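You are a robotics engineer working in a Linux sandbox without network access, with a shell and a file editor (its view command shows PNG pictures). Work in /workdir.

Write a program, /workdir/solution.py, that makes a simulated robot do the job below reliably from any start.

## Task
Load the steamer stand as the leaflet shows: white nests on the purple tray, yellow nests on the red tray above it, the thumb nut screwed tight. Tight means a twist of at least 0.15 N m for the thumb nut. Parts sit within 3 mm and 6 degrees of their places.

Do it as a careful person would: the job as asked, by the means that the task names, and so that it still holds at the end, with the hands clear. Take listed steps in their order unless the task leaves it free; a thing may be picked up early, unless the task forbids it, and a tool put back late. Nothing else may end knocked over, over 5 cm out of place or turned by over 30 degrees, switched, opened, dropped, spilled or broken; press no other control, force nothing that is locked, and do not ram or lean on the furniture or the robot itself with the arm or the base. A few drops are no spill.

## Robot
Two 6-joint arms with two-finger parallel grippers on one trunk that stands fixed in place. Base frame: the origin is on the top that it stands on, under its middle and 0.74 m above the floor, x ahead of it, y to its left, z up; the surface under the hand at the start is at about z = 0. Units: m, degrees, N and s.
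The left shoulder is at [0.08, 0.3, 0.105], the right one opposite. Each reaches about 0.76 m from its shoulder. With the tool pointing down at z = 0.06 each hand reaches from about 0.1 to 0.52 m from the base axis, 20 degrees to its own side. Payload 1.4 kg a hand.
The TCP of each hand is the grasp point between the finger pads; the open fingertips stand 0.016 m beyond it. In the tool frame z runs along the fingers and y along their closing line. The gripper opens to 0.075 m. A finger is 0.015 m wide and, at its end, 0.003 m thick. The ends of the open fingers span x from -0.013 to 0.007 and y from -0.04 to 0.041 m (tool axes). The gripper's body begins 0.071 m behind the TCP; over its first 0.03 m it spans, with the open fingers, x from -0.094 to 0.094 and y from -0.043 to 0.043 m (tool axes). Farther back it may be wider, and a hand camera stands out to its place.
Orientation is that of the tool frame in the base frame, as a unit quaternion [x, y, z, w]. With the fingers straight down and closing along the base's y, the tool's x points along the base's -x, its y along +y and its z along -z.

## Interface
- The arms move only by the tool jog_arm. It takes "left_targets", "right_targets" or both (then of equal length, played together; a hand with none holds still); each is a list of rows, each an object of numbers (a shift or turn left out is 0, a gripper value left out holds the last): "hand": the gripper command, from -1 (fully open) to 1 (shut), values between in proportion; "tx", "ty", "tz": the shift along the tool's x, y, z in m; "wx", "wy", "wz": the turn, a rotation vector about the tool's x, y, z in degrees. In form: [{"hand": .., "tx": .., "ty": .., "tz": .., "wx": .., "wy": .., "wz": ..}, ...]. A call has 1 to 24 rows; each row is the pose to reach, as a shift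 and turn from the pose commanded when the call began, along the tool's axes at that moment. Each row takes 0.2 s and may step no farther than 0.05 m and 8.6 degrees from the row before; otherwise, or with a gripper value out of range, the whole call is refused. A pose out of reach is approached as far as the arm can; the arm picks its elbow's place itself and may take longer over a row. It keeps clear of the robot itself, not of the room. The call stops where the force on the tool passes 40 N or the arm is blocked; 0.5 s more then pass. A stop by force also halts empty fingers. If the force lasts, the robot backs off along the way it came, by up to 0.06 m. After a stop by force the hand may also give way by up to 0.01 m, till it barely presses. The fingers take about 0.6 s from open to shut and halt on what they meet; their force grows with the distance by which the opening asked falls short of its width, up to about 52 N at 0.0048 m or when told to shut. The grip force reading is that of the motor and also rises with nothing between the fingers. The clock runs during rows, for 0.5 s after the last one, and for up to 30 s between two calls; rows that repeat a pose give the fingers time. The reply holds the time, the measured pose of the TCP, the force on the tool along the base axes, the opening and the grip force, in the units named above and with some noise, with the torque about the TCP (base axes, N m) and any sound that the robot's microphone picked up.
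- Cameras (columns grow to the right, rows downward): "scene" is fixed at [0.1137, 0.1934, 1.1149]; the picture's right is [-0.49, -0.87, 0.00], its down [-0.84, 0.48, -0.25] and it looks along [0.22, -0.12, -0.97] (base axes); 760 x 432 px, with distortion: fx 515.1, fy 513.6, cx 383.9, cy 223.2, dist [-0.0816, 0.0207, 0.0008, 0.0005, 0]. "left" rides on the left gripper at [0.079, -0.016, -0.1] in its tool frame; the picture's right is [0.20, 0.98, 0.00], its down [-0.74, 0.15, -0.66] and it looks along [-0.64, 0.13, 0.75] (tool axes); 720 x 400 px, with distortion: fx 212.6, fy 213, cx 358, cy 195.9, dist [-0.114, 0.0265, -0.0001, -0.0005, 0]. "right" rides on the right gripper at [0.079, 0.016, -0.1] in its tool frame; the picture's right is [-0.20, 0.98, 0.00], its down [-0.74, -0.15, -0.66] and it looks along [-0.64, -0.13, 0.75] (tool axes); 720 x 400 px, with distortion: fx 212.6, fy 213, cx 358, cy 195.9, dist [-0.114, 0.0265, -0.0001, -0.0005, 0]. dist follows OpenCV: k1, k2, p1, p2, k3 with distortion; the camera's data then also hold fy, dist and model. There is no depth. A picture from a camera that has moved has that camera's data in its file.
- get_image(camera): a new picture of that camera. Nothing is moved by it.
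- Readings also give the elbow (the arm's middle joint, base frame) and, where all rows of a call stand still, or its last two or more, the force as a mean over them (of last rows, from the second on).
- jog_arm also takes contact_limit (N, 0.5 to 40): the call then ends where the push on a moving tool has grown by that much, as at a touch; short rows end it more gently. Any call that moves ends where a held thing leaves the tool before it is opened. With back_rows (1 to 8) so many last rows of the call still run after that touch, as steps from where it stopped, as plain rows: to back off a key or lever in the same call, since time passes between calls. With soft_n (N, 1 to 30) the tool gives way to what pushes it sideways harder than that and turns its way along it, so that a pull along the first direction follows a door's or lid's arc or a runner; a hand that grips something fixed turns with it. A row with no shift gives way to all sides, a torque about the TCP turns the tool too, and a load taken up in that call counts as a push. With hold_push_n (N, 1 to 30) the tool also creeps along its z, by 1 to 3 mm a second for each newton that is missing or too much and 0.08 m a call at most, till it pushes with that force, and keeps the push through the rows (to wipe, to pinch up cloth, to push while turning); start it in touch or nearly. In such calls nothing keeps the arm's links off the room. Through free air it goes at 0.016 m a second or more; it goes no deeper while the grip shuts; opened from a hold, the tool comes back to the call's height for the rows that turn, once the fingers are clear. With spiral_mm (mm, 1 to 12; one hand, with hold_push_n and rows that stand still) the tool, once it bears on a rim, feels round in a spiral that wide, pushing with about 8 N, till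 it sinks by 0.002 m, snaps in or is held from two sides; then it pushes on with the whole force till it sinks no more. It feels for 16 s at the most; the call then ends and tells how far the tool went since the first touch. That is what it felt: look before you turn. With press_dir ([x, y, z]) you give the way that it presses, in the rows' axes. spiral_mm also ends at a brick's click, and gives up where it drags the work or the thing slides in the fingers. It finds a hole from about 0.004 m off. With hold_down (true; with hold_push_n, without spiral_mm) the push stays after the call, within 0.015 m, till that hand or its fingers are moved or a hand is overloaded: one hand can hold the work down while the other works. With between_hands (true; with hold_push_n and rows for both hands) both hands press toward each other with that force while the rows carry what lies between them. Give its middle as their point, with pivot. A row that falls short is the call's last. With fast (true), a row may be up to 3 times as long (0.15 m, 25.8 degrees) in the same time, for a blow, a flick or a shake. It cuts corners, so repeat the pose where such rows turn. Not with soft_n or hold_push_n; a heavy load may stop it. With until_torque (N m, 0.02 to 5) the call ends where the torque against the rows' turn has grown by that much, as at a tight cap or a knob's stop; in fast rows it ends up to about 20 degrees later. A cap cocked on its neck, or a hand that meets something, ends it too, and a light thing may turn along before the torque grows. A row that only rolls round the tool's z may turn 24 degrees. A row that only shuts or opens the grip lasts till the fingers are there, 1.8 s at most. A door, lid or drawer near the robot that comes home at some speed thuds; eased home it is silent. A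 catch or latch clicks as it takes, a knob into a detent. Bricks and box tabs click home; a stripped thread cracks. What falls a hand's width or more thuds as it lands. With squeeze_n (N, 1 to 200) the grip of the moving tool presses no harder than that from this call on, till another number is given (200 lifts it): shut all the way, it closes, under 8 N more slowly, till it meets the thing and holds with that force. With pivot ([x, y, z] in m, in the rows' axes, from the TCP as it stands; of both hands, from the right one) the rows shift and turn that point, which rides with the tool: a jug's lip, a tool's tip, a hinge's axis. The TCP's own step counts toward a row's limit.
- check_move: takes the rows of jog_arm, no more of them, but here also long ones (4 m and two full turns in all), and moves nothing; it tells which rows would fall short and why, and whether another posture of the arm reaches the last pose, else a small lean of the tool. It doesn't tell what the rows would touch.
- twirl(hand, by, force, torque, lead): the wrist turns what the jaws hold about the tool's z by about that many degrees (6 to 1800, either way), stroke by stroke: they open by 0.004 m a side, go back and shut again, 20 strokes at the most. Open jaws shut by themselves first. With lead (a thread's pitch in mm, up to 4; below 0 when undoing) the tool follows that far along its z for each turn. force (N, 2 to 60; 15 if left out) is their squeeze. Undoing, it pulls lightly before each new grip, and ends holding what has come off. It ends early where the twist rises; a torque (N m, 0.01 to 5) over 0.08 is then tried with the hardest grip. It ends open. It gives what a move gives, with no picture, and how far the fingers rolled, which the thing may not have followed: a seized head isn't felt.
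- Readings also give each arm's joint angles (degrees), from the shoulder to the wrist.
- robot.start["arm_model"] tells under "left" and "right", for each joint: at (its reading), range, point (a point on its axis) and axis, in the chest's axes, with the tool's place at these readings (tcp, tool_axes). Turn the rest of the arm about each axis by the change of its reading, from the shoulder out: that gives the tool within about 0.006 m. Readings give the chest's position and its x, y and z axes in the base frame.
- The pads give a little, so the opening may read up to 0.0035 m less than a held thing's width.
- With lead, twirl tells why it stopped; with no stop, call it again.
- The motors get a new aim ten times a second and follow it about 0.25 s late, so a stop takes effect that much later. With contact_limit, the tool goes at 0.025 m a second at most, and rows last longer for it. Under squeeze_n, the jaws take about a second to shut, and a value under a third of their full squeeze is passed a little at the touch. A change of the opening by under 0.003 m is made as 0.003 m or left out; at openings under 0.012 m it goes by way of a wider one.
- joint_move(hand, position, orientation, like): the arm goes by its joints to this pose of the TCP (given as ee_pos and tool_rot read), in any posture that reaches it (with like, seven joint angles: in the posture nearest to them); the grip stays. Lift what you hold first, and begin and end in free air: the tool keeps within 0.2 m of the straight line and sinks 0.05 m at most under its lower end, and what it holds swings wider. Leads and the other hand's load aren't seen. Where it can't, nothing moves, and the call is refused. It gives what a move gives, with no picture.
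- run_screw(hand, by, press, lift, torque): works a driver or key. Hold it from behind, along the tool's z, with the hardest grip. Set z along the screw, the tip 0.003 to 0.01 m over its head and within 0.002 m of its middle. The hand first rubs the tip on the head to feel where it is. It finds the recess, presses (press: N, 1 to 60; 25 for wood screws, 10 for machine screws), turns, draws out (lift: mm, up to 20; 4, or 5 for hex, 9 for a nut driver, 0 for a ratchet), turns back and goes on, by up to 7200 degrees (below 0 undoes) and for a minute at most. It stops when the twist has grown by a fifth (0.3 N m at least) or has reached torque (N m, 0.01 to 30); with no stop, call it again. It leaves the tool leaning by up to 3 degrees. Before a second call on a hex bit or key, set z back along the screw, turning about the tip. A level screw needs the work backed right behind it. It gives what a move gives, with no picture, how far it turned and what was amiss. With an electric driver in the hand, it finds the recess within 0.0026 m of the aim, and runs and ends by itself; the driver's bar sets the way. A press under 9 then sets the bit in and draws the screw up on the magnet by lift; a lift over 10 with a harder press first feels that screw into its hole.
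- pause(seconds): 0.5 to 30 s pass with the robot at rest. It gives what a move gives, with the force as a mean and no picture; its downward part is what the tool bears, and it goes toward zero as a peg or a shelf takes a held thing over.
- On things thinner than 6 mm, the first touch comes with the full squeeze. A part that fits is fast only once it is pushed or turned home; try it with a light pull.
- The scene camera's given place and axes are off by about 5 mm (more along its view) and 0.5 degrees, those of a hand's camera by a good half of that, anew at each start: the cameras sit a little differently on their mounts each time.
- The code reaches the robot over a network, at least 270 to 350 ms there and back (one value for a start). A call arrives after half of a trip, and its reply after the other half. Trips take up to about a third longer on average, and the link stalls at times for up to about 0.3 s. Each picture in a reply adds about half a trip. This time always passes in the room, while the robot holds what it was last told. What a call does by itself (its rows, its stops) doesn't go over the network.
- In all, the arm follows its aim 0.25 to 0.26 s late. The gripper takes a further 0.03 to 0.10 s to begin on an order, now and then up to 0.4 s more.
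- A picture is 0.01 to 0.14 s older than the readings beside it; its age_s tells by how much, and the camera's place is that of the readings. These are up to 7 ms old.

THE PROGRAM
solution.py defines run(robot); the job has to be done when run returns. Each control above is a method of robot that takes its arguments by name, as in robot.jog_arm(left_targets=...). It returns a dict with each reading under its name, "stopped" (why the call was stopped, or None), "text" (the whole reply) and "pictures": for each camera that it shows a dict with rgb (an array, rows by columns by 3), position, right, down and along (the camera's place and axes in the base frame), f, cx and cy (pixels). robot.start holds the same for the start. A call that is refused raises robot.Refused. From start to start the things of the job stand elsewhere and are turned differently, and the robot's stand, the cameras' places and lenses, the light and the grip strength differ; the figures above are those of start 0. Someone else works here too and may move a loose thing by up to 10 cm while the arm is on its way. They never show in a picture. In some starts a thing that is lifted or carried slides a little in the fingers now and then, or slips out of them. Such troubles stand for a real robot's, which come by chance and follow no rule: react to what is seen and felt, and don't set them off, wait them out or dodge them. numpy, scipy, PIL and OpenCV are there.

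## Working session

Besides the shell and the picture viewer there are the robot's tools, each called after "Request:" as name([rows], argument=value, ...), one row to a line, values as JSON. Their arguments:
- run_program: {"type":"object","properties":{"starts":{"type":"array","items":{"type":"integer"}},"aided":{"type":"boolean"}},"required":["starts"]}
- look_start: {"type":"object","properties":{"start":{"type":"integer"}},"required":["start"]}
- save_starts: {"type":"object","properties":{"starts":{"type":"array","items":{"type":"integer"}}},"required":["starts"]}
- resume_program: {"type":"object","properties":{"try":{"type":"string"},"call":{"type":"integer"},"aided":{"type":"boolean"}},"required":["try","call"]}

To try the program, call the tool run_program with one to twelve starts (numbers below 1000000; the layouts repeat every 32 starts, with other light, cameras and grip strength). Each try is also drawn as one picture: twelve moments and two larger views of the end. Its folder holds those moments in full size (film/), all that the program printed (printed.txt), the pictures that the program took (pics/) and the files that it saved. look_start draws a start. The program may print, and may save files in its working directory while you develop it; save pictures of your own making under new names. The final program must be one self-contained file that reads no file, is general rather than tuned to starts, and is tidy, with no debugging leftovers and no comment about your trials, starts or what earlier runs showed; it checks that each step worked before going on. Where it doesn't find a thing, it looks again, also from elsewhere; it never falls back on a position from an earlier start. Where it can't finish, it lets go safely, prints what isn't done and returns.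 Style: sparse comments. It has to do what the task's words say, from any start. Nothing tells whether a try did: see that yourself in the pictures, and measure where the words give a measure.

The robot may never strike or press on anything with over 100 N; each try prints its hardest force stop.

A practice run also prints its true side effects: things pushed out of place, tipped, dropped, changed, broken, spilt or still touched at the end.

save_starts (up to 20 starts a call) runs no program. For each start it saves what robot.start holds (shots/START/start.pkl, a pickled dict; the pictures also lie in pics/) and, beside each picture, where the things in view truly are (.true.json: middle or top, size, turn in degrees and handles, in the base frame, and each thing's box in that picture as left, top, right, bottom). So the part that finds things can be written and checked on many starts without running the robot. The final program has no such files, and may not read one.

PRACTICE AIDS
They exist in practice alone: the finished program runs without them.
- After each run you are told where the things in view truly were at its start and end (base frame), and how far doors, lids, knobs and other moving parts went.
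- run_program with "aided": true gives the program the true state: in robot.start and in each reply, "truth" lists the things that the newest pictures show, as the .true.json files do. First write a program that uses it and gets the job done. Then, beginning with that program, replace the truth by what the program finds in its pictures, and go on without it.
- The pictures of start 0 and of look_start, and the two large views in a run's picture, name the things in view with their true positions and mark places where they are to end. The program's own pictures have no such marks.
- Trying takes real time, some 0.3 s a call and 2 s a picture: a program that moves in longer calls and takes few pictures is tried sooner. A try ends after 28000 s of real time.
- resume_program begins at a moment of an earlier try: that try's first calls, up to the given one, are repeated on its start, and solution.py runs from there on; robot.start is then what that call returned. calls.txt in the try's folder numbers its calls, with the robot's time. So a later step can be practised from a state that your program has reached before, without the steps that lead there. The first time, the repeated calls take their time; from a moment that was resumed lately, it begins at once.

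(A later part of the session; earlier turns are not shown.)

```bash
cd /workdir && cat src/e_room.py src/f_eyes.py
```

```text
# ---------------------------------------------------------------- clearance and routes

RADII = {'purple': TRAY_R, 'red': TRAY_R, 'stand': DISC_R, 'white': NEST_R, 'yellow': NEST_R, 'nut': NUT_R}
SHAPES = {'stand': [(DISC_R, DISC_Z), (.0085, .128), (STUD_R, STUD_Z)], 'nut': [(NUT_R, NUT_H)],
          **dict.fromkeys(('purple', 'red'), [(TRAY_R, RIM_Z), (HUB_R, TRAY_H)]),
          **dict.fromkeys(('white', 'yellow'), [(NEST_R, NEST_H)])}
MAP_X, MAP_Y, MAP_STEP = np.arange(-.2, .95, .005), np.arange(-1, 1, .005), .005


class Part:
    def __init__(self, kind, pose):
        self.kind, self.pose, self.home, self.mark = kind, pose, pose[:3, 3], None
        self.radius, self.is_tray = RADII[kind], kind in ('purple', 'red')
        self.seat, self.held, self.stray, self.square = None, None, False, 0.

    @property
    def place(self):
        return self.pose[:3, 3]

    def cylinders(self):
        x, y, z = self.place
        return [(x, y, radius, z, z + height) for radius, height in SHAPES[self.kind]]

    def spheres(self, held):
        """Spheres round the part when it has the pose `held` in the tool frame."""
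        r = .007 if self.is_tray else .009
        count = int(self.radius * 500) + 4
        centres = (self.radius - r) * polar(np.arange(count) * 2 * np.pi / count) + r * UP
        if self.is_tray:
            centres = np.vstack([centres, centres[::3] * [.55, .55, 1]])
        return np.c_[apply(held, centres), np.full(len(centres), r)]


def gap_to(centres, radii, cylinder):
    x, y, radius, bottom, top = cylinder
    side = np.hypot(centres[..., 0] - x, centres[..., 1] - y) - radius
    over = np.maximum(centres[..., 2] - top, bottom - centres[..., 2])
    return np.hypot(side.clip(0), over.clip(0)) + np.maximum(side, over).clip(None, 0) - radii


def signed_distance(mask):
    inside, outside = (cv2.distanceTransform(m.astype(np.uint8), cv2.DIST_L2, 3).clip(0, 200) for m in (mask, ~mask))
    return (outside - inside) * MAP_STEP


def looked_up(field, points):
    rows = np.clip((points[..., 0] - MAP_X[0]) / MAP_STEP + .5, 0, len(MAP_X) - 1).astype(int)
    columns = np.clip((points[..., 1] - MAP_Y[0]) / MAP_STEP + .5, 0, len(MAP_Y) - 1).astype(int)
    return field[rows, columns]


def opened(mask, size):
    return cv2.morphologyEx(mask.astype(np.uint8), cv2.MORPH_OPEN, np.ones((size, size), np.uint8)) > 0


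def front_edge(points, yaws):
    """The longest edge that a patch turns to the origin: pose of its middle, and half its length."""
    corners = cv2.convexHull(points[:, :2].astype(np.float32))[:, 0]
    rim = np.vstack([np.linspace(a, b, 2 + int(norm(a - b) / .002)) for a, b in zip(corners, np.roll(corners, 1, 0))])
    depths = rim @ polar(yaws)[:, :2].T
    yaw = yaws[((depths < depths.min(0) + .006).sum(0) * depths.min(0)).argmax()]
    depth, along = rim @ polar(yaw)[:2], rim @ polar(yaw + np.pi / 2)[:2]
    along = along[depth < depth.min() + .025]
    return upright(np.zeros(3), yaw) @ motion([depth.min(), (along.min() + along.max()) / 2, 0]), np.ptp(along) / 2


class Room:
    """What the arms must keep clear of."""

    def __init__(self, arms):
        self.arms, self.parts = arms, []
        self.clutter, self.leaflets = np.ones((len(MAP_X), len(MAP_Y)), np.float32), []

    def chart(self, view):
        """Note what is neither table nor part: standing leaflets, and clutter of unknown height."""
        rgb, valid = view.plan(MAP_X, MAP_Y, 0)
        red, green, blue = np.moveaxis(blur(rgb, .8) + 2, -1, 0)
        cells = vec(MAP_X[:, None], MAP_Y, 0)
        valid &= ~hidden(cells.reshape(-1, 3), view.pose[:3, 3], [
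            (x, y, radius + .02, 0, top) for part in self.parts for x, y, radius, _, top in part.cylinders()]
        ).reshape(valid.shape)
        odd = (np.abs(green / red - .85) > .1) | (np.abs(blue / red - .6) > .14) | (red < 50) | (red > 225)
        self.clutter = signed_distance(opened(odd & valid, 3))
        paper = opened(valid & (blue > .74 * red) & (blue > 135) & (cells[..., 0] > .33), 3)
        count, labels = cv2.connectedComponents(cv2.morphologyEx(paper.astype(np.uint8), cv2.MORPH_CLOSE, np.ones((3, 3))))
        sheets = [cells[labels == i] for i in range(1, count) if (labels == i).sum() * MAP_STEP ** 2 > .008]
        middle = np.mean([part.place for part in self.parts], 0) * [.7, 1, 0]
        self.leaflets, yaws = [], np.arange(-60, 60, .5) * DEG
        for sheet in sorted(sheets, key=lambda sheet: norm(sheet - middle).min()):
            pose, half = front_edge(sheet - middle, yaws)
            self.leaflets.append((motion(middle) @ pose, half))
            yaws = yaw_of(self.leaflets[0][0]) + np.arange(-8, 8, .5) * DEG

    def obstacles(self, arm, without=(), alone=False):
        """Cylinders round everything, less the flat bodies of `without`, and the other arm if `alone`."""
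        other = self.arms['left' if arm.name == 'right' else 'right']
        found = [c for part in self.parts if part is not arm.load for c in part.cylinders()[part in without:]]
        found += [(0, 0, .05, 0, 2), (*other.base[:2], .06, 0, .16)]
        if alone:
            return found
        centres, radii = other.spheres(other.q)
        big = radii > .02
        found += [(x, y, r + .015, z - r - .015, z + r + .015) for (x, y, z), r in zip(centres[big], radii[big])]
        x, y, z = other.tool()[:3, 3]
        return found + [(x, y, .07, z - .04, z + .08)]

    def leaflet_gap(self, points):
        gap = np.ones(points.shape[:-1])
        for pose, half in self.leaflets:
            depth, along, height = np.moveaxis(apply(inverse(pose), points), -1, 0)
            outside = vec(.33 * height - .94 * depth, np.abs(along) - half, height - .27)
            gap = np.minimum(gap, norm(outside.clip(0)) + outside.max(-1).clip(None, 0))
        return gap

    def clearance(self, arm, q, width=None, load=None, without=(), table=0., alone=False):
        """Least gap (m) at each posture; the gap to the table counts as wider by `table`."""
        centres, radii = arm.spheres(q, width, load)
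        height = centres[..., 2]
        gap = (height - radii + table).min(-1)
        low, high = centres.min(-2) - .1, centres.max(-2) + .1
        for cylinder in self.obstacles(arm, without, alone):
            x, y, radius, bottom, top = cylinder
            near = (low < [x + radius, y + radius, top]).all(-1) & (high > [x - radius, y - radius, bottom]).all(-1)
            if near.any():
                gap[near] = np.minimum(gap[near], gap_to(centres[near], radii, cylinder).min(-1))
        hand, reach = centres[..., :-15, :], radii[:-15]
        gap = np.minimum(gap, gap_to(hand, reach, (*arm.base[:2], .058, 0, .15)).min(-1))
        upper = norm(hand[..., ::3, None, :] - centres[..., None, -7:, :]) - reach[::3, None] - .042
        camera = norm(centres[..., len(hand_spheres(0, 1)) - 1, None, :] - centres[..., -14:, :]) - .065
        gap = np.minimum(gap, np.minimum(upper.min((-1, -2)), camera.min(-1)))
        gap = np.minimum(gap, (self.leaflet_gap(centres) - radii).min(-1))
        beside = looked_up(self.clutter, centres)
        return np.minimum(gap, (np.maximum(beside, height - .11) - radii).min(-1).clip(.009))

    def route(self, arm, goal, width):
        """Closely spaced joint values from the arm's posture to `goal`, and the clearance along them."""
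        part = arm.load
        load = None if part is None else part.spheres(part.held)
        ends = np.array([arm.q, goal])
        nodes = np.vstack([ends, self.waypoints(arm, ends)])

        def judge(Q):
            gap = self.clearance(arm, Q, width, load, table=-.02 if part is None else 0)
            T = arm.tool(Q)
            strain = 1 + ((.035 - gap).clip(0) / .009) ** 2
            if part is not None:
                strain += (lean_of(T @ part.held) / (8 * DEG)) ** 2 + 8 * T[:, 2, 3]
            return gap, strain

        gaps, strains = judge(nodes)
        least = min(.006, gaps[:2].min() - .002)
        keep = (gaps > max(least, .008)) | (np.arange(len(nodes)) < 2)
        nodes, strains = nodes[keep], strains[keep]
        span = (np.abs(nodes[:, None] - nodes) * [.4, .4, .3, .25, .2, .1]).max(-1)
        costs = span * np.minimum(strains[:, None], strains) + .03
        legs = {}
        for _ in range(250):
            stops = cheapest(costs)
            fresh = [leg for leg in zip(stops, stops[1:]) if leg not in legs]
            if not fresh:
                break
            for a, b in fresh:
                Q = np.linspace(nodes[a], nodes[b], 3 + int(span[a, b] / .006))
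                gap, strain = judge(Q)
                legs[a, b], legs[b, a] = (Q, gap), (Q[::-1], gap[::-1])
                costs[a, b] = costs[b, a] = span[a, b] * strain.mean() + .03 if gap.min() > least else np.inf
        else:
            stops = cheapest(np.where([[(a, b) in legs for b in range(len(nodes))] for a in range(len(nodes))], costs, np.inf))
        if not stops:
            raise Trouble(f'no clear way for the {arm.name} arm')
        path, gap = (np.concatenate([legs[leg][i][:-1] for leg in zip(stops, stops[1:])]) for i in (0, 1))
        gap[np.cumsum([0] + [len(legs[leg][1]) - 1 for leg in zip(stops, stops[1:-1])])] *= .4
        return np.vstack([path, goal]), np.r_[gap, 0]

    def waypoints(self, arm, ends):
        """Postures above, behind and between the two ends of a route."""
        T = arm.tool(ends)
        headings = heading_of(T)
        tilts = np.arctan2((T[:, :3, 2] * polar(headings)).sum(1), -T[:, 2, 2])
        out = T[:, :3, 3] * [1, 1, 0] - arm.base
        bearings = bearing_of(out)
        rolls = wrap(headings - bearings)
        end, lift, back, more = grid([0, 1], [.03, .07, .13], [0, .07], [0, 15 * DEG])
        above = tool_pose(T[end, :3, 3] + lift[:, None] * UP - back[:, None] * unit(out[end]), headings[end], tilts[end] + more)
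        share, reach, height, aside = np.random.default_rng(0).uniform([-.2, .16, .07, -.25], [1.2, .5, .27, .25], (150, 4)).T
        bearing, part = np.interp(share, [0, 1], bearings) + aside, share.clip(0, 1)
        tilt = np.interp(part, [0, 1], tilts)
        tilt = np.maximum(tilt, (height - .15) * 3 + (reach - .3).clip(0) * 1.8) if arm.load is None or not arm.load.is_tray else tilt
        between = tool_pose(arm.base + reach[:, None] * polar(bearing) + height[:, None] * UP,
                            bearing + np.interp(part, [0, 1], rolls) * (np.arange(150) % 3 > 0), tilt)
        q, reached = arm.solve(np.vstack([above, between]))
        return q[reached][:90]


def cheapest(costs):
    """The cheapest chain of nodes from the first to the second, or an empty list."""
    total, before = costs[0].copy(), np.zeros(len(costs), int)
    total[0] = 0
    for _ in range(5):
        through = total[:, None] + costs
        better = through.min(0) < total
        before, total = np.where(better, through.argmin(0), before), np.minimum(through.min(0), total)
    stops = [1] if np.isfinite(total[1]) else []
    while stops and stops[0] != 0:
        stops.insert(0, int(before[stops[0]]))
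    return stops


# ---------------------------------------------------------------- finding things

WANTED = {'stand': 1, 'purple': 1, 'red': 1, 'white': 4, 'yellow': 4, 'nut': 1}
TABLE_MIDDLE = np.array([.3, 0, 0])


class Cell:
    """The robot with what it knows of the table: looking, measuring and getting about."""

    def __init__(self, robot):
        self.robot = robot
        self.arms = {name: Arm(robot, name) for name in ('left', 'right')}
        self.survey = Survey(self.arms, camera_pose(robot.start['pictures']['scene']))
        self.room = Room(self.arms)
        self.parts, self.stack, self.span = self.room.parts, [], [-.3, .3]
        self.gains, self.false_alarms, self.fallen, self.dice = {}, [], set(), np.random.default_rng(0)

    def all_of(self, kind):
        return [part for part in self.parts if part.kind == kind]

    def loose(self, kind):
        return [part for part in self.all_of(kind) if part.seat is None]

    def top(self):
        """The uppermost tray on the stand, or the bare stand."""
        return (self.all_of('stand') + [part for part in self.stack if part.is_tray])[-1]

    def update(self):
        """Let all parts follow the survey, the stack that they lie on, or the hand that holds them."""
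        for part in self.parts:
            if part.mark is not None:
                part.pose = part.mark.pose
        for tray in reversed([part for part in self.stack if part.is_tray]):
            tray.seat.base.pose = tray.pose @ inverse(tray.seat.offset)
        for part in self.stack:
            part.pose = part.seat.pose
        for arm in self.arms.values():
            if arm.load is not None:
                arm.load.held = arm.lens() @ arm.hold
                arm.load.pose = arm.tool() @ arm.load.held

    def other(self, arm):
        return self.arms['left' if arm.name == 'right' else 'right']

    def look(self, name):
        picture = self.robot.get_image(camera=name)['pictures'][name]
        q = np.zeros(6)
        if name != 'scene':
            arm = self.arms[name]
            q = arm.q = arm.solve(camera_pose(picture) @ inverse(arm.mount), arm.q, False, -DEG)[0]
        view = View(name, picture, q, self.survey.eye(name, q))
        self.update()
        for arm in self.arms.values():
            centres, radii = arm.spheres(arm.q)
            view.cover(centres, radii + (.001 if arm.name == name else .012))
            view.cover(arm.base + vec(0, np.linspace(-.08, .08, 5), 0), [.05] * 5)
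        if name not in self.gains:
            self.gains[name] = view.wood_gains().astype(np.float32)
        view.rgb *= self.gains[name]
        return view

    def covers(self, part):
        """Cylinders that may hide the edges of this part."""
        found = [(x, y, radius + .002, bottom, top + .001) for other in self.parts if other is not part
                 for x, y, radius, bottom, top in other.cylinders() if top > part.place[2] + FLOOR_Z + .003]
        if part.is_tray or part.kind == 'stand':
            x, y, radius, bottom, top = part.cylinders()[1]
            found.append((x, y, radius + .002, bottom, top))
        return found

    def match(self, view, part, guess, spans, share=.55):
        """A good fit of the part's outline, starting from `guess`, or None."""
        doubt = self.survey.doubt(view.name, view.q, guess) + part.stray * np.array([0, 0, .003, .07, .07, 0])
        spread = np.r_[.015, .015, 2 * doubt[2] + .001, 2 * doubt[3:5] + .5 * DEG, .1 if part.is_tray else .001]
        before, part.pose = part.pose, guess
        fit = view.fit(part.kind, guess, spread, spans, self.covers(part))
        part.pose = before
        miss = twist(inverse(guess) @ view.pose @ fit.pose)
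        sound = fit.good(share, share * (64 if part.is_tray else 50))
        note('match', view.name, part.kind, fit.found, fit.sought, miss[:3] * 1000, miss[3:] / DEG, sound)  #D
        return fit if sound and (np.abs(miss) < 3 * spread).all() else None

    def measure(self, view, part, reach=.14):
        """Find the part in the view, near where it was. Gives how far off it was, or None."""
        level = part.seat.height if part.seat else part.place[2] * part.stray
        fit = self.match(view, part, part.pose, (4, 3, 2, 2)) if part.seat or part.mark or part.stray else None
        if fit is None:
            rivals = [other.place for other in self.all_of(part.kind) if other is not part and other.held is None]
            guesses = [pose for score, pose in spot(view, part.kind, part.place, reach, level) if score > .3
                       and all(norm((pose[:3, 3] - rival)[:2]) > part.radius for rival in rivals)]
            for guess in sorted(guesses, key=lambda pose: norm(pose[:3, 3] - part.place))[:3]:
                turn = wrap(yaw_of(guess) - yaw_of(part.pose), np.pi / 2) if part.is_tray else 0
                guess = upright(guess[:3, 3], yaw_of(part.pose) + turn)
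                fit = self.match(view, part, guess, (3, 2, 2) if view.name == 'scene' else (7, 5, 3, 2, 2))
                if fit:
                    break
        if fit is None:
            return None
        seen = view.pose @ fit.pose
        off = norm((seen - part.pose)[:2, 3])
        if part.stray and view.name != 'scene':
            part.pose, part.stray = seen, seen[2, 3] > .003 or lean_of(seen) > (3 if part.is_tray else 8) * DEG
            level = 0.
        if not part.stray:
            slack = .003 + 4 * self.survey.doubt(view.name, view.q, seen)[2]
            if part.mark is None or norm((seen - part.mark.pose)[:2, 3]) > slack:
                part.mark = Mark(seen, level)
            self.survey.add(view, part.mark, fit, .01 if view.name == 'scene' else .0003)
        self.update()
        note('measured', view.name, part.kind, 'off %.1f' % (off * 1000), 'sightings', part.mark and part.mark.sightings, against_truth(self, part))  #D
        return off

    def scan(self, view):
        """Add the likeliest finds in this view for the parts that are still missing."""
        for kind, count in WANTED.items():
            if len(self.all_of(kind)) == count:
                continue
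            for score, pose in spot(view, kind, TABLE_MIDDLE, .75):
                place, part = pose[:3, 3], Part(kind, pose)
                reach = min(norm(place - arm.base) for arm in self.arms.values())
                taken = any(norm((place - other.place)[:2]) < other.radius + part.radius - .012 for other in self.parts
                            if not {part.kind, other.kind} & self.fallen or kind == other.kind or other.seat)
                doubted = any(kind == k and norm(place - p) < .03 for k, p in self.false_alarms)
                enough = score > {'stand': .6, 'purple': .25, 'red': .25}.get(kind, .45)
                if (enough and .09 < reach < .7 and place[0] > .03 and not taken and not doubted
                        and len(self.all_of(kind)) < count):
                    part.stray = kind in self.fallen
                    self.parts.append(part)
                    self.span = [min(self.span[0], place[1] - part.radius), max(self.span[1], place[1] + part.radius)]
                    note('found', view.name, kind, '%.2f' % score, against_truth(self, part))  #D

    def scan_stack(self, view):
        """Look on the stand for nests that have fallen there."""
        top = self.top()
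        for kind in sorted(self.fallen & {'white', 'yellow'}):
            for score, pose in spot(view, kind, top.place, TRAY_R, top.place[2] + FLOOR_Z + .002):
                known = any(norm((pose[:3, 3] - nest.place)[:2]) < NEST_R for nest in self.all_of(kind))
                if score > .45 and not known and len(self.all_of(kind)) < WANTED[kind]:
                    self.parts.append(Part(kind, pose))
                    self.parts[-1].stray = True
                    note('found on stack', view.name, kind, '%.2f' % score, against_truth(self, self.parts[-1]))  #D

    def take_stock(self, bearing=95):
        """With the hands out of the way, find everything anew that the scene camera shows."""
        for arm in self.arms.values():
            self.park(arm, bearing)
        view = self.look('scene')
        if self.stack:
            self.measure(view, self.top())
        self.parts[:] = [part for part in self.parts if part.seat or part.stray or part.kind == 'stand' and self.stack
                         or not view.shows(view.pixels(part.place + .015 * UP))]
        if self.stack:
            self.scan_stack(view)
        self.scan(view)
        return view

    def search(self, kinds):
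        """Look for what is missing of these kinds, with the arms elsewhere and then with the hands' cameras."""
        def missing():
            return [kind for kind in kinds if len(self.all_of(kind)) < WANTED[kind]]

        for bearing in (95, 40):
            if missing():
                self.take_stock(bearing)
        for arm in self.arms.values():
            for bearing, reach in itertools.product((-45, 0, 45, -85), (.42, .2)):
                if not missing():
                    return
                self.park(self.other(arm))
                q = self.viewpoints(arm, arm.base + reach * polar(arm.side * bearing * DEG), .25, .35)
                if len(q):
                    self.travel(arm, q[np.abs(q - arm.q).max(1).argmin()], WIDE_OPEN)
                    arm.rest()
                    view = self.look(arm.name)
                    if self.stack:
                        self.scan_stack(view)
                    self.scan(view)
        if missing():
            self.false_alarms.clear()
            raise Trouble(f'the {NAMES[missing()[0]]} is not to be found')

    def travel(self, arm, goal, width=None, short=0.):
        """Go to a posture by a clear way, or stop `short` of it."""
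        if arm.adrift:
            arm.find_aim()
        if norm(goal - arm.q) > .5 * DEG:
            self.update()
            path, gap = self.room.route(arm, goal, arm.width if width is None else max(width, arm.width))
            note('travel', arm.name, len(path), 'gap %.1f' % (gap[1:-1].min() * 1000))  #D
            places = arm.read_pose(path)[:, :3, 3]
            count = np.flatnonzero(np.r_[True, norm(places - places[-1]) >= short])[-1]
            if count > 2:
                arm.follow(path[:count], np.clip(.02 + 5 * gap[:count], .04, .19), width)

    def parking(self, arm, bearing=95):
        bearing *= arm.side * DEG
        return arm.solve(tool_pose(arm.base + .24 * polar(bearing) + .27 * UP, bearing, 35 * DEG))[0]

    def park(self, arm, bearing=95):
        if np.abs(self.parking(arm, bearing) - arm.q).max() > 4 * DEG:
            self.travel(arm, self.parking(arm, bearing), WIDE_OPEN)

    def rise(self):
        """Take both hands straight up from where they start, and out of the scene camera's way."""
        for arm in self.arms.values():
            arm.find_aim()
            place = arm.tool()[:3, 3]
            out = unit(place * [1, 1, 0] - arm.base)
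            arm.glide(tool_pose(place * [1, 1, 0] + .02 * out + .25 * UP, bearing_of(out), 28 * DEG), .12, WIDE_OPEN)
            arm.follow(np.linspace(arm.q, self.parking(arm), 60), .22)

    def viewpoints(self, arm, target, near=.17, far=.27, count=400):
        """Clear postures from which the hand camera has the target in free sight."""
        bearing = bearing_of(target - arm.base)
        turn, tilt, roll, down, aside, distance = self.dice.uniform(
            [-1, -.1, -.6, .15, -.3, near], [1, .8, .6, .5, .3, far], (count, 6)).T
        T = tool_pose(np.zeros(3), bearing + turn, tilt) @ upright(np.zeros(3), roll)
        sight = apply(arm.mount, unit(vec(aside, -down - .15, 1)) * distance[:, None])
        T[:, :3, 3] = target - (T[:, :3, :3] @ sight[..., None])[..., 0]
        q, reached = arm.solve(T, margin=6 * DEG)
        q = q[reached & (T[:, 2, 3] > .09)]
        if not len(q):
            return q
        q = q[self.room.clearance(arm, q, WIDE_OPEN) > .03]
        blockers = [c for c in self.room.obstacles(arm) if norm(target[:2] - c[:2]) > .01 or c[3] > STUD_Z]
        return q[[not hidden(target[None] + .01 * UP, eye, blockers)[0] for eye in arm.eye(q)[:, :3, 3]]] if len(q) else q

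    def calibrate(self, arm):
        """Look at the trays from the postures about which least is known."""
        trays, done = self.all_of('purple') + self.all_of('red'), 0
        for _ in range(12):
            best = None
            for tray in trays:
                q = self.viewpoints(arm, tray.place)
                if len(q):
                    doubt = self.survey.novelty(arm.name, q, tray.pose) / (1 + .4 * np.abs(q - arm.q).max(1))
                    if best is None or doubt.max() > best[0]:
                        best = doubt.max(), q[doubt.argmax()]
            if best is None:
                break
            self.travel(arm, best[1], WIDE_OPEN)
            arm.rest()
            view = self.look(arm.name)
            seen = [self.measure(view, tray) for tray in trays if self.in_sight(view, tray, .36)]
            done += any(off is not None for off in seen)
            if done == 6:
                return
        raise Trouble(f'the {arm.name} camera did not see the trays')

    def in_sight(self, view, part, within):
        return norm(part.place - view.pose[:3, 3]) < within and view.shows(view.pixels(part.place), 40)
```

```bash
cd /workdir && cat src/g_plan.py src/h_hands.py
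```

```text
# ---------------------------------------------------------------- choosing grips

PAD = np.array([0, 0, .008])
TILTS, TURNS = np.arange(-10, 51, 5) * DEG, np.arange(36) * 10 * DEG
HOVER = .04
# Height of the pads on each kind of part, its width there, and the squeeze (N).
GRIPS = {**dict.fromkeys(('purple', 'red'), (.042, 2 * HUB_R, 30)), 'nut': (.016, 2 * NUT_R, 10),
         **dict.fromkeys(('white', 'yellow'), (.0152, 2 * NEST_R, 5))}


def grip_pose(kind, turn, tilt):
    """The tool's pose in the frame of the part that it holds."""
    return tool_pose(GRIPS[kind][0] * UP, turn, tilt) @ motion(-PAD)


class Seat:
    """A place for a part: on another part (`base`), or on the table. It is neared from `lift` above."""

    def __init__(self, base, offset, lift=HOVER):
        self.base, self.offset, self.lift = base, offset, lift
        self.height = offset[2, 3] + (base.seat.height if base and base.seat else 0)

    @property
    def pose(self):
        return self.offset if self.base is None else self.base.pose @ self.offset


class Planner(Cell):
    """Which arm takes which part, how, and to where."""

    def rate(self, arm, T, lift, width, without):
        """Cost of each tool pose and of the way down to it from `lift` above."""
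        cost = np.full(T.shape[:-2], np.inf)
        out = T[..., :3, 3] - arm.base
        roll = wrap(heading_of(T) - bearing_of(out))
        use = (np.abs(roll) < 125 * DEG) & (norm(out) < .7)
        if not use.any():
            return cost
        low, reached = arm.solve(T[use])
        high, also = arm.solve(raised(T[use], lift), low)
        use[use] = reached = reached & also
        if not use.any():
            return cost
        Q = np.linspace(low[reached], high[reached], 3)
        gap = self.room.clearance(arm, Q, width, without=without, table=.015, alone=True).min(0)
        tight = np.where(gap > .002, ((.02 - gap).clip(0) / .008) ** 2, np.inf)
        cramped = (1 - np.minimum(Q - arm.low, arm.high - Q).min((0, 2)) / (12 * DEG)).clip(0) ** 2
        stretched = ((50 * DEG - Q[..., 2].min(0)).clip(0) / (12 * DEG)) ** 2
        cost[use] = tight + 2 * cramped + stretched + (roll[use] / (110 * DEG)) ** 2 + 5 * (1 + T[use][:, 2, 2])
        return cost

    def pick_costs(self, arm, part, pose):
        T = pose @ grip_pose(part.kind, TURNS, TILTS[:, None])
        return self.rate(arm, T, HOVER, WIDE_OPEN, [part] + self.under(pose))

    def under(self, pose):
        return [self.top(), self.all_of('stand')[0]] if pose[2, 3] > DISC_Z - .005 else []

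    def place_costs(self, arm, kind, seat, grips):
        return self.rate(arm, seat.pose @ grips, seat.lift, GRIPS[kind][1] + .008, self.under(seat.pose))

    def seat_costs(self, arm, kind, seat):
        """For each grip (tilt, turn), the cost of the best way to bring the part to its seat."""
        costs = self.place_costs(arm, kind, seat, grip_pose(kind, TURNS, TILTS[:, None]))
        ways = 4 if kind in ('purple', 'red') and seat.base else len(TURNS)
        return np.tile(costs.reshape(len(TILTS), ways, -1).min(1), ways)

    def table_seats(self, part, between):
        """Free places on the table for this part, those nearest to the point `between` first."""
        x, y = grid(np.arange(.16, .5, .02), np.arange(self.span[0] + part.radius, self.span[1] - part.radius, .02))
        spots = vec(x, y, 0)
        gap = np.minimum(looked_up(self.room.clutter, spots), self.room.leaflet_gap(spots) - .05)
        for other in self.parts:
            if other is not part:
                gap = np.minimum(gap, norm((spots - other.place)[:, :2]) - other.radius - .015 * (other.kind == 'stand'))
        for arm in self.arms.values():
            gap = np.minimum(gap, norm(spots - arm.base) - .08)
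        gap -= part.radius
        cost = np.where(gap > .008, norm(spots - between) + 5 * (.04 - gap).clip(0), np.inf)
        seats = []
        while len(seats) < 12 and np.isfinite(cost.min()):
            seats.append(Seat(None, upright(spots[cost.argmin()])))
            cost[norm(spots - spots[cost.argmin()]) < .05] = np.inf
        return seats

    def stopover(self, part, picks, near, onward, enough):
        """The best place on the table for a part to wait: its whole cost, the seat, and the cost of each grip."""
        best = np.inf, None, None
        for seat in self.table_seats(part, near):
            there = picks + [self.seat_costs(arm, part.kind, seat) for arm in self.arms.values()]
            cost = there.min() + onward(seat.pose)
            if cost < best[0]:
                best = cost, seat, there
            if best[0] < enough:
                break
        return best

    def move(self, part, seat, costs):
        if not np.isfinite(costs.min()):
            raise Trouble(f'no way to bring the {NAMES[part.kind]} to its place')
        k, tilt, turn = np.unravel_index(costs.argmin(), costs.shape)
        note('chosen', part.kind, list(self.arms)[k], 'tilt %.0f' % (TILTS[tilt] / DEG), 'cost %.1f' % costs.min(), part.place, '->', seat.pose[:3, 3])  #D
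        return list(self.arms.values())[k], part, grip_pose(part.kind, TURNS[turn], TILTS[tilt]), seat

    def all_pick_costs(self, part, pose):
        return np.array([self.pick_costs(arm, part, pose) for arm in self.arms.values()])

    def front_of(self, costs):
        """The spot before the arm that has the lowest of these costs."""
        return list(self.arms.values())[costs.min((1, 2)).argmin()].base + [.26, 0, 0]

    def plan(self, kind):
        """The next move as (arm, part, grip, seat). Its seat is on the table if the part must change hands or grip."""
        parts, seats = self.loose(kind), self.seats_for(kind)
        picks = np.array([self.all_pick_costs(part, part.pose) for part in parts])
        places = np.array([[self.seat_costs(arm, kind, seat) for arm in self.arms.values()] for seat in seats])
        direct = picks[:, None] + places
        relayed = picks.min((1, 2, 3))[:, None] + places.min((1, 2, 3)) + 6
        costs = np.minimum(direct.min((2, 3, 4)), relayed)
        pairs = zip(*linear_sum_assignment(np.minimum(costs, 1e3)))
        i, j = min(pairs, key=lambda pair: costs[pair] - .9 * min(50, places[pair[1]].min()))
        note('plan', kind, np.round(direct.min((2, 3, 4)), 1).tolist(), np.round(relayed, 1).tolist(), i, j)  #D
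        if direct[i, j].min() > relayed[i, j]:
            cost, seat, there = self.stopover(
                parts[i], picks[i], (self.front_of(picks[i]) + self.front_of(places[j])) / 2,
                lambda pose: (self.all_pick_costs(parts[i], pose) + places[j]).min(), relayed[i, j])
            if cost + 2 < direct[i, j].min():
                return self.move(parts[i], seat, there)
        return self.move(parts[i], seats[j], direct[i, j])

    def make_room(self):
        """A move for a part that would be hard to get at once the trays are on the stand, or None."""
        def later(part, pose):
            heights = [DISC_Z + .005, DISC_Z + TRAY_H + .005][:1 if part.kind == 'white' else 2]
            self.parts += [Part('red', upright(self.top().place * [1, 1, 0] + height * UP)) for height in heights]
            cost = self.all_pick_costs(part, pose).min()
            del self.parts[-len(heights):]
            return cost

        for part in self.loose('white') + self.loose('yellow') + self.loose('nut'):
            if norm((part.place - self.top().place)[:2]) < .28 and (stay := later(part, part.pose)) > 4:
                picks = self.all_pick_costs(part, part.pose)
                note('hemmed in', part.kind, part.place, 'now %.1f later %.1f' % (picks.min(), stay))  #D
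                if picks.min() + 2 < stay:
                    cost, seat, there = self.stopover(part, picks, self.front_of(picks), lambda pose: later(part, pose), picks.min() + 1)
                    if cost + 1 < stay:
                        return self.move(part, seat, there)

    def seats_for(self, kind):
        """The seats of this kind that are still empty."""
        top = self.top()
        if kind in ('white', 'yellow'):
            taken = [part.seat.offset[:3, 3] for part in self.stack if part.kind == kind]
            return [Seat(top, upright(pocket + (FLOOR_Z + .0007) * UP), .035) for pocket in pockets(np.eye(4))
                    if all(norm((pocket - place)[:2]) > .01 for place in taken)]
        seat = Seat(top, upright((TRAY_H if top.is_tray else DISC_Z) * UP, top.square))
        seat.lift = STUD_Z + .012 - seat.height
        return [seat]


# ---------------------------------------------------------------- picking and placing

SEARCH = .0013 * np.sqrt(np.arange(8))[:, None] * polar(2.4 * np.arange(8))


class Moved(Trouble):
    """A part is not where it was."""


class Unseen(Trouble):
    """A part does not show where it should."""


class Handler(Planner):
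    """Picking up, carrying and setting down."""

    def lose(self, part):
        """Forget where a part is: it may have fallen anywhere."""
        self.parts.remove(part)
        self.stack[:] = [other for other in self.stack if other is not part]
        self.fallen.add(part.kind)

    def confirm(self, arm, part, within):
        """Measure the part with the hand's camera; it must be within so much of where it was."""
        view = self.look(arm.name)
        off = self.measure(view, part)
        if off is None and part.mark:
            glimpse = self.match(view, part, part.pose, (3, 2, 2), .3)
            if glimpse and norm((view.pose @ glimpse.pose - part.pose)[:2, 3]) < .003:
                return view
        if off is None:
            raise Unseen(f'the {NAMES[part.kind]} is not to be seen')
        if off > within:
            raise Moved(f'the {NAMES[part.kind]} has moved')
        return view

    def posture(self, arm, goal):
        q, reached = arm.solve(goal, margin=DEG)
        if not reached:
            raise OutOfReach(f'the {arm.name} arm cannot reach there')
        return q

    def approach(self, arm, part, offset, width=None):
        """Bring the tool to `offset` from the part, with a look at it before the last stretch."""
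        self.park(self.other(arm))
        self.travel(arm, self.posture(arm, part.pose @ offset), width, short=.07)
        view = self.look(arm.name)
        if self.in_sight(view, part, .35) and (self.measure(view, part) or 0) > .02:
            raise Moved(f'the {NAMES[part.kind]} has moved')
        self.travel(arm, self.posture(arm, part.pose @ offset), width)
        return self.confirm(arm, part, .02)

    def find_hold(self, arm, view):
        """Measure how the part lies in the hand: the fingers centre it, and it may slide down or swivel."""
        part = arm.load
        loose = [.003, .003, .003, 4 * DEG, 4 * DEG, .1 if part.is_tray else .001]
        for spread in [loose] if part.is_tray else [[.0001, .003, .002, .2 * DEG, .2 * DEG, .001], loose]:
            fits = [view.fit(part.kind, raised(view.pose @ arm.hold, -slide), np.array(spread), (5, 3, 2, 2), self.covers(part))
                    for slide in (0, .004, .008)]
            fit = max(fits, key=lambda fit: fit.found - 3 * fits.index(fit))
            change = twist(inverse(arm.hold) @ fit.pose)  #D
            note('hold', part.kind, [f.found for f in fits], fit.sought, change[:3] * 1000, change[3:] / DEG)  #D
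            if fit.good(.5, 20):
                arm.hold = fit.pose
                self.update()
                note('   held', against_truth(self, part), 'lean %.1f' % (lean_of(part.pose) / DEG), 'pad', apply(inverse(part.held), PAD) * 1000)  #D
                return True
        return False

    def check_hold(self, arm, view):
        if not self.find_hold(arm, view) and (arm.load.kind != 'nut' or abs(arm.width - 2 * NUT_R) > .003):
            raise Trouble(f'the {NAMES[arm.load.kind]} is not seen in the hand')

    def pick(self, arm, part, grip):
        _, width, squeeze = GRIPS[part.kind]
        try:
            self.approach(arm, part, raised(grip, HOVER), WIDE_OPEN)
        except Unseen:
            self.parts.remove(part)
            self.false_alarms.append((part.kind, part.place))
            raise
        arm.glide(raised(part.pose @ grip, .018))
        self.confirm(arm, part, .006)
        arm.glide(part.pose @ grip)
        self.confirm(arm, part, .004)
        arm.settle(part.pose @ grip, PAD, (.0015, .0012, 2 * DEG), tries=4)
        for _ in range(3):
            arm.grip(0, squeeze)
            if arm.width < width + .002:
                break
        note('gripped', part.kind, 'width %.1f' % (arm.width * 1000), arm.reply[arm.name + '_grip_force'])  #D
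        if abs(arm.width - width) > .005:
            raise Trouble(f'the fingers missed the {NAMES[part.kind]}')
        if not part.is_tray:
            part.pose = part.pose @ upright(np.zeros(3), heading_of(arm.tool()) - yaw_of(part.pose))
        held = inverse(arm.tool()) @ part.pose
        held[1, 3] -= apply(held, GRIPS[part.kind][0] * UP)[1]
        arm.load, arm.hold, part.mark, part.stray = part, inverse(arm.lens()) @ held, None, False
        arm.glide(raised(arm.tool(), HOVER - .005))
        self.check_hold(arm, self.look(arm.name))

    def best_turn(self, arm, seat):
        """The turn on its seat at which the held part is best set down."""
        part = arm.load
        turns = upright(np.zeros(3), TURNS[::9] if part.is_tray and seat.base else np.arange(0, 360, 5) * DEG)
        costs = self.place_costs(arm, part.kind, seat, turns @ inverse(part.held))
        if not np.isfinite(costs.min()):
            raise Trouble(f'the {NAMES[part.kind]} cannot be set down from this grip')
        return turns[costs.argmin()]

    def let_go(self, arm, rise):
        part = arm.load
        self.update()
        arm.grip(GRIPS[part.kind][1] + .009)
        arm.load, part.held = None, None
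        arm.glide(raised(arm.tool(), rise))

    def lower(self, arm, seat):
        """Lower the held part with the shoulder alone, until it rests. Gives how far over its seat that is."""
        part = arm.load
        for _ in range(3):
            arm.glide_shoulder(arm.lowered(arm.q, part.held[:3, 3], seat.height - .0015)[1])
            self.update()
            if part.place[2] < seat.height + .0012:
                break
        note('lowered', (part.place - seat.pose[:3, 3]) * 1000, arm.reply[arm.name + '_ft_force'])  #D
        return part.place[2] - seat.height

    def start_on_stud(self, arm, goal):
        """Line the held part up with the stud and lower it. Gives whether it went over the tip."""
        part = arm.load
        arm.settle(goal, part.held[:3, 3], (.0005, .001, 2 * DEG), hovering=True)
        arm.glide_shoulder(arm.lowered(arm.q, part.held[:3, 3], STUD_Z - .009)[1])
        self.check_hold(arm, self.look(arm.name))
        note('on stud', (part.place - (goal @ part.held)[:3, 3]) * 1000, arm.reply[arm.name + '_ft_force'])  #D
        return part.place[2] < STUD_Z - .0035

    def set_down(self, arm, seat):
        """Put the held part on the table."""
        part = arm.load
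        spot_pose = seat.pose @ self.best_turn(arm, seat)
        self.park(self.other(arm))
        self.travel(arm, self.posture(arm, raised(spot_pose @ inverse(part.held), HOVER)))
        self.check_hold(arm, self.look(arm.name))
        arm.glide(raised(spot_pose @ inverse(part.held), .008))
        rests_high = self.lower(arm, seat) > .004
        self.let_go(arm, HOVER)
        part.pose, part.stray = upright(part.place * [1, 1, rests_high], yaw_of(part.pose)), rests_high
        self.confirm(arm, part, .02)

    def seat_nest(self, arm, seat):
        nest, tray = arm.load, seat.base
        turn = self.best_turn(arm, seat)
        tray.mark = None
        view = self.approach(arm, tray, raised(seat.offset @ turn @ inverse(nest.held), seat.lift - .005))
        self.check_hold(arm, view)
        for _ in range(3):
            arm.hover(seat.pose @ turn @ inverse(nest.held), .011)
            self.check_hold(arm, self.confirm(arm, tray, .006))
            arm.settle(seat.pose @ turn @ inverse(nest.held), nest.held[:3, 3], (.0005, .001, 2 * DEG), hovering=True)
            if self.lower(arm, seat) < .002 and norm((nest.place - seat.pose[:3, 3])[:2]) < .0018:
                break
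        self.let_go(arm, .035)
        nest.seat = seat
        self.stack.append(nest)
        self.audit(self.confirm(arm, tray, .01), [nest])

    def audit(self, view, nests):
        """Nests that the view shows to be out of their rings count as loose again."""
        for nest in nests:
            fit = view.fit(nest.kind, nest.pose, np.array([.004, .004, .0003, .5 * DEG, .5 * DEG, .001]), (6, 4, 2, 2), self.covers(nest))
            seen = view.pose @ fit.pose
            note('NEST', fit.found, fit.sought, (seen - nest.pose)[:3, 3] * 1000, 'lean %.1f' % (lean_of(seen) / DEG), against_truth(self, nest), against_truth(self, self.top()))  #D
            if fit.good(.7, 55) and norm((seen - nest.pose)[:2, 3]) > .003:
                self.stack.remove(nest)
                nest.pose, nest.seat, nest.stray = seen, None, True

    def study_stand(self, arm):
        """Measure the stand from several sides, and the turn of its square post."""
        stand, votes = self.top(), []
        self.park(self.other(arm))
        stand.mark, bearings = None, []
        for _ in range(6):
            q = self.viewpoints(arm, stand.place + .05 * UP, .15, .24)
            if not len(q):
                continue
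            sides = bearing_of(arm.eye(q)[:, :3, 3] - stand.place)
            new = np.abs(wrap(sides[:, None] - np.array(bearings), np.pi / 2)).min(1, initial=25 * DEG)
            steep = unit(arm.eye(q)[:, :3, 3] - stand.place)[:, 2]
            best = (new / (25 * DEG) - .3 * np.abs(q - arm.q).max(1) + (8 if stand.is_tray else -1) * steep).argmax()
            self.travel(arm, q[best], WIDE_OPEN)
            arm.rest()
            view = self.look(arm.name)
            off = self.measure(view, stand)
            if off is None:
                continue
            if off > .008:
                votes, bearings = [], []
            bearings.append(sides[best])
            if stand.is_tray:
                self.audit(view, [part for part in self.stack if part.seat.base is stand])
            else:
                votes.append(post_votes(view, stand.place))
                note('votes', votes[-1].argmax(), '%.1f' % np.ptp(votes[-1]))  #D
            if len(bearings) == (2 if stand.is_tray else 3):
                if votes:
                    stand.square = POST_YAWS[sum(votes).argmax()] - yaw_of(stand.pose)
                    note('stand', against_truth(self, stand), 'square %.0f' % (stand.square / DEG))  #D
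                return
        raise Trouble('the stand is not to be seen')

    def watch(self, arm, part):
        """Have this hand look whether a part is still in its place, where the other hand cannot see it."""
        for _ in range(4):
            q = self.viewpoints(arm, part.place + .02 * UP, .26, .42)
            if not len(q):
                continue
            self.travel(arm, q[(np.abs(q - arm.q).max(1) + 6 * arm.eye(q)[:, 2, 3]).argmin()], WIDE_OPEN)
            arm.rest()
            try:
                return self.confirm(arm, part, .007)
            except Unseen:
                pass
        raise Unseen(f'the {NAMES[part.kind]} is not to be seen')

    def seat_tray(self, arm, seat):
        tray = arm.load
        turn = self.best_turn(arm, seat)

        def goal(height, yaw=0., aside=np.zeros(3)):
            return motion(aside) @ raised(seat.pose @ turn @ upright(np.zeros(3), yaw) @ inverse(tray.held), height - seat.height)

        def sinks_to(height, yaw=0.):
            arm.glide(goal(height, yaw), .03, free=False)
            self.check_hold(arm, self.look(arm.name))
            note('down', '%.3f' % height, '%.0f' % (yaw / DEG), twist(inverse(goal(height) @ tray.held) @ tray.pose) * np.repeat([1000, 1 / DEG], 3), arm.reply[arm.name + '_ft_force'], against_truth(self, seat.base))  #D
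            return tray.place[2] < height + .004

        def turned():
            return wrap(yaw_of(tray.pose) - yaw_of(seat.pose @ turn))

        self.travel(arm, self.posture(arm, goal(STUD_Z + .012)))
        self.watch(self.other(arm), seat.base)
        for aside in 1.5 * SEARCH[:5]:
            self.check_hold(arm, self.look(arm.name))
            arm.hover(goal(STUD_Z - .001, 0, aside), .009)
            if self.start_on_stud(arm, goal(STUD_Z - .001, 0, aside)):
                break
        else:
            raise Trouble(f'the {NAMES[tray.kind]} does not go over the stud')
        if not any(sinks_to(POST_Z - .012, yaw * DEG) or tray.place[2] < POST_Z - .004
                   for yaw in (0, 4, -4, 9, -9, 15, -15, 22, -22)):
            raise Trouble(f'the {NAMES[tray.kind]} does not go onto the post')
        entry, stops = turned(), []
        for way in (7 * DEG, -7 * DEG):
            sinks_to(POST_Z - .018, entry + way)
            stops.append(turned())
        yaw = np.mean(stops)
        for height in np.linspace(POST_Z - .018, seat.height, 3)[1:]:
            if not any(sinks_to(height - .001, yaw + wiggle * DEG) for wiggle in (0, 3, -3, 0)):
                raise Trouble(f'the {NAMES[tray.kind]} sticks on the post')
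        self.let_go(arm, STUD_Z - seat.height - .02)
        seat.offset, tray.seat, seat.base.mark = seat.offset @ turn @ upright(np.zeros(3), yaw), seat, None
        self.stack.append(tray)
        tray.pose = seat.pose
        self.confirm(arm, tray, .02)
```

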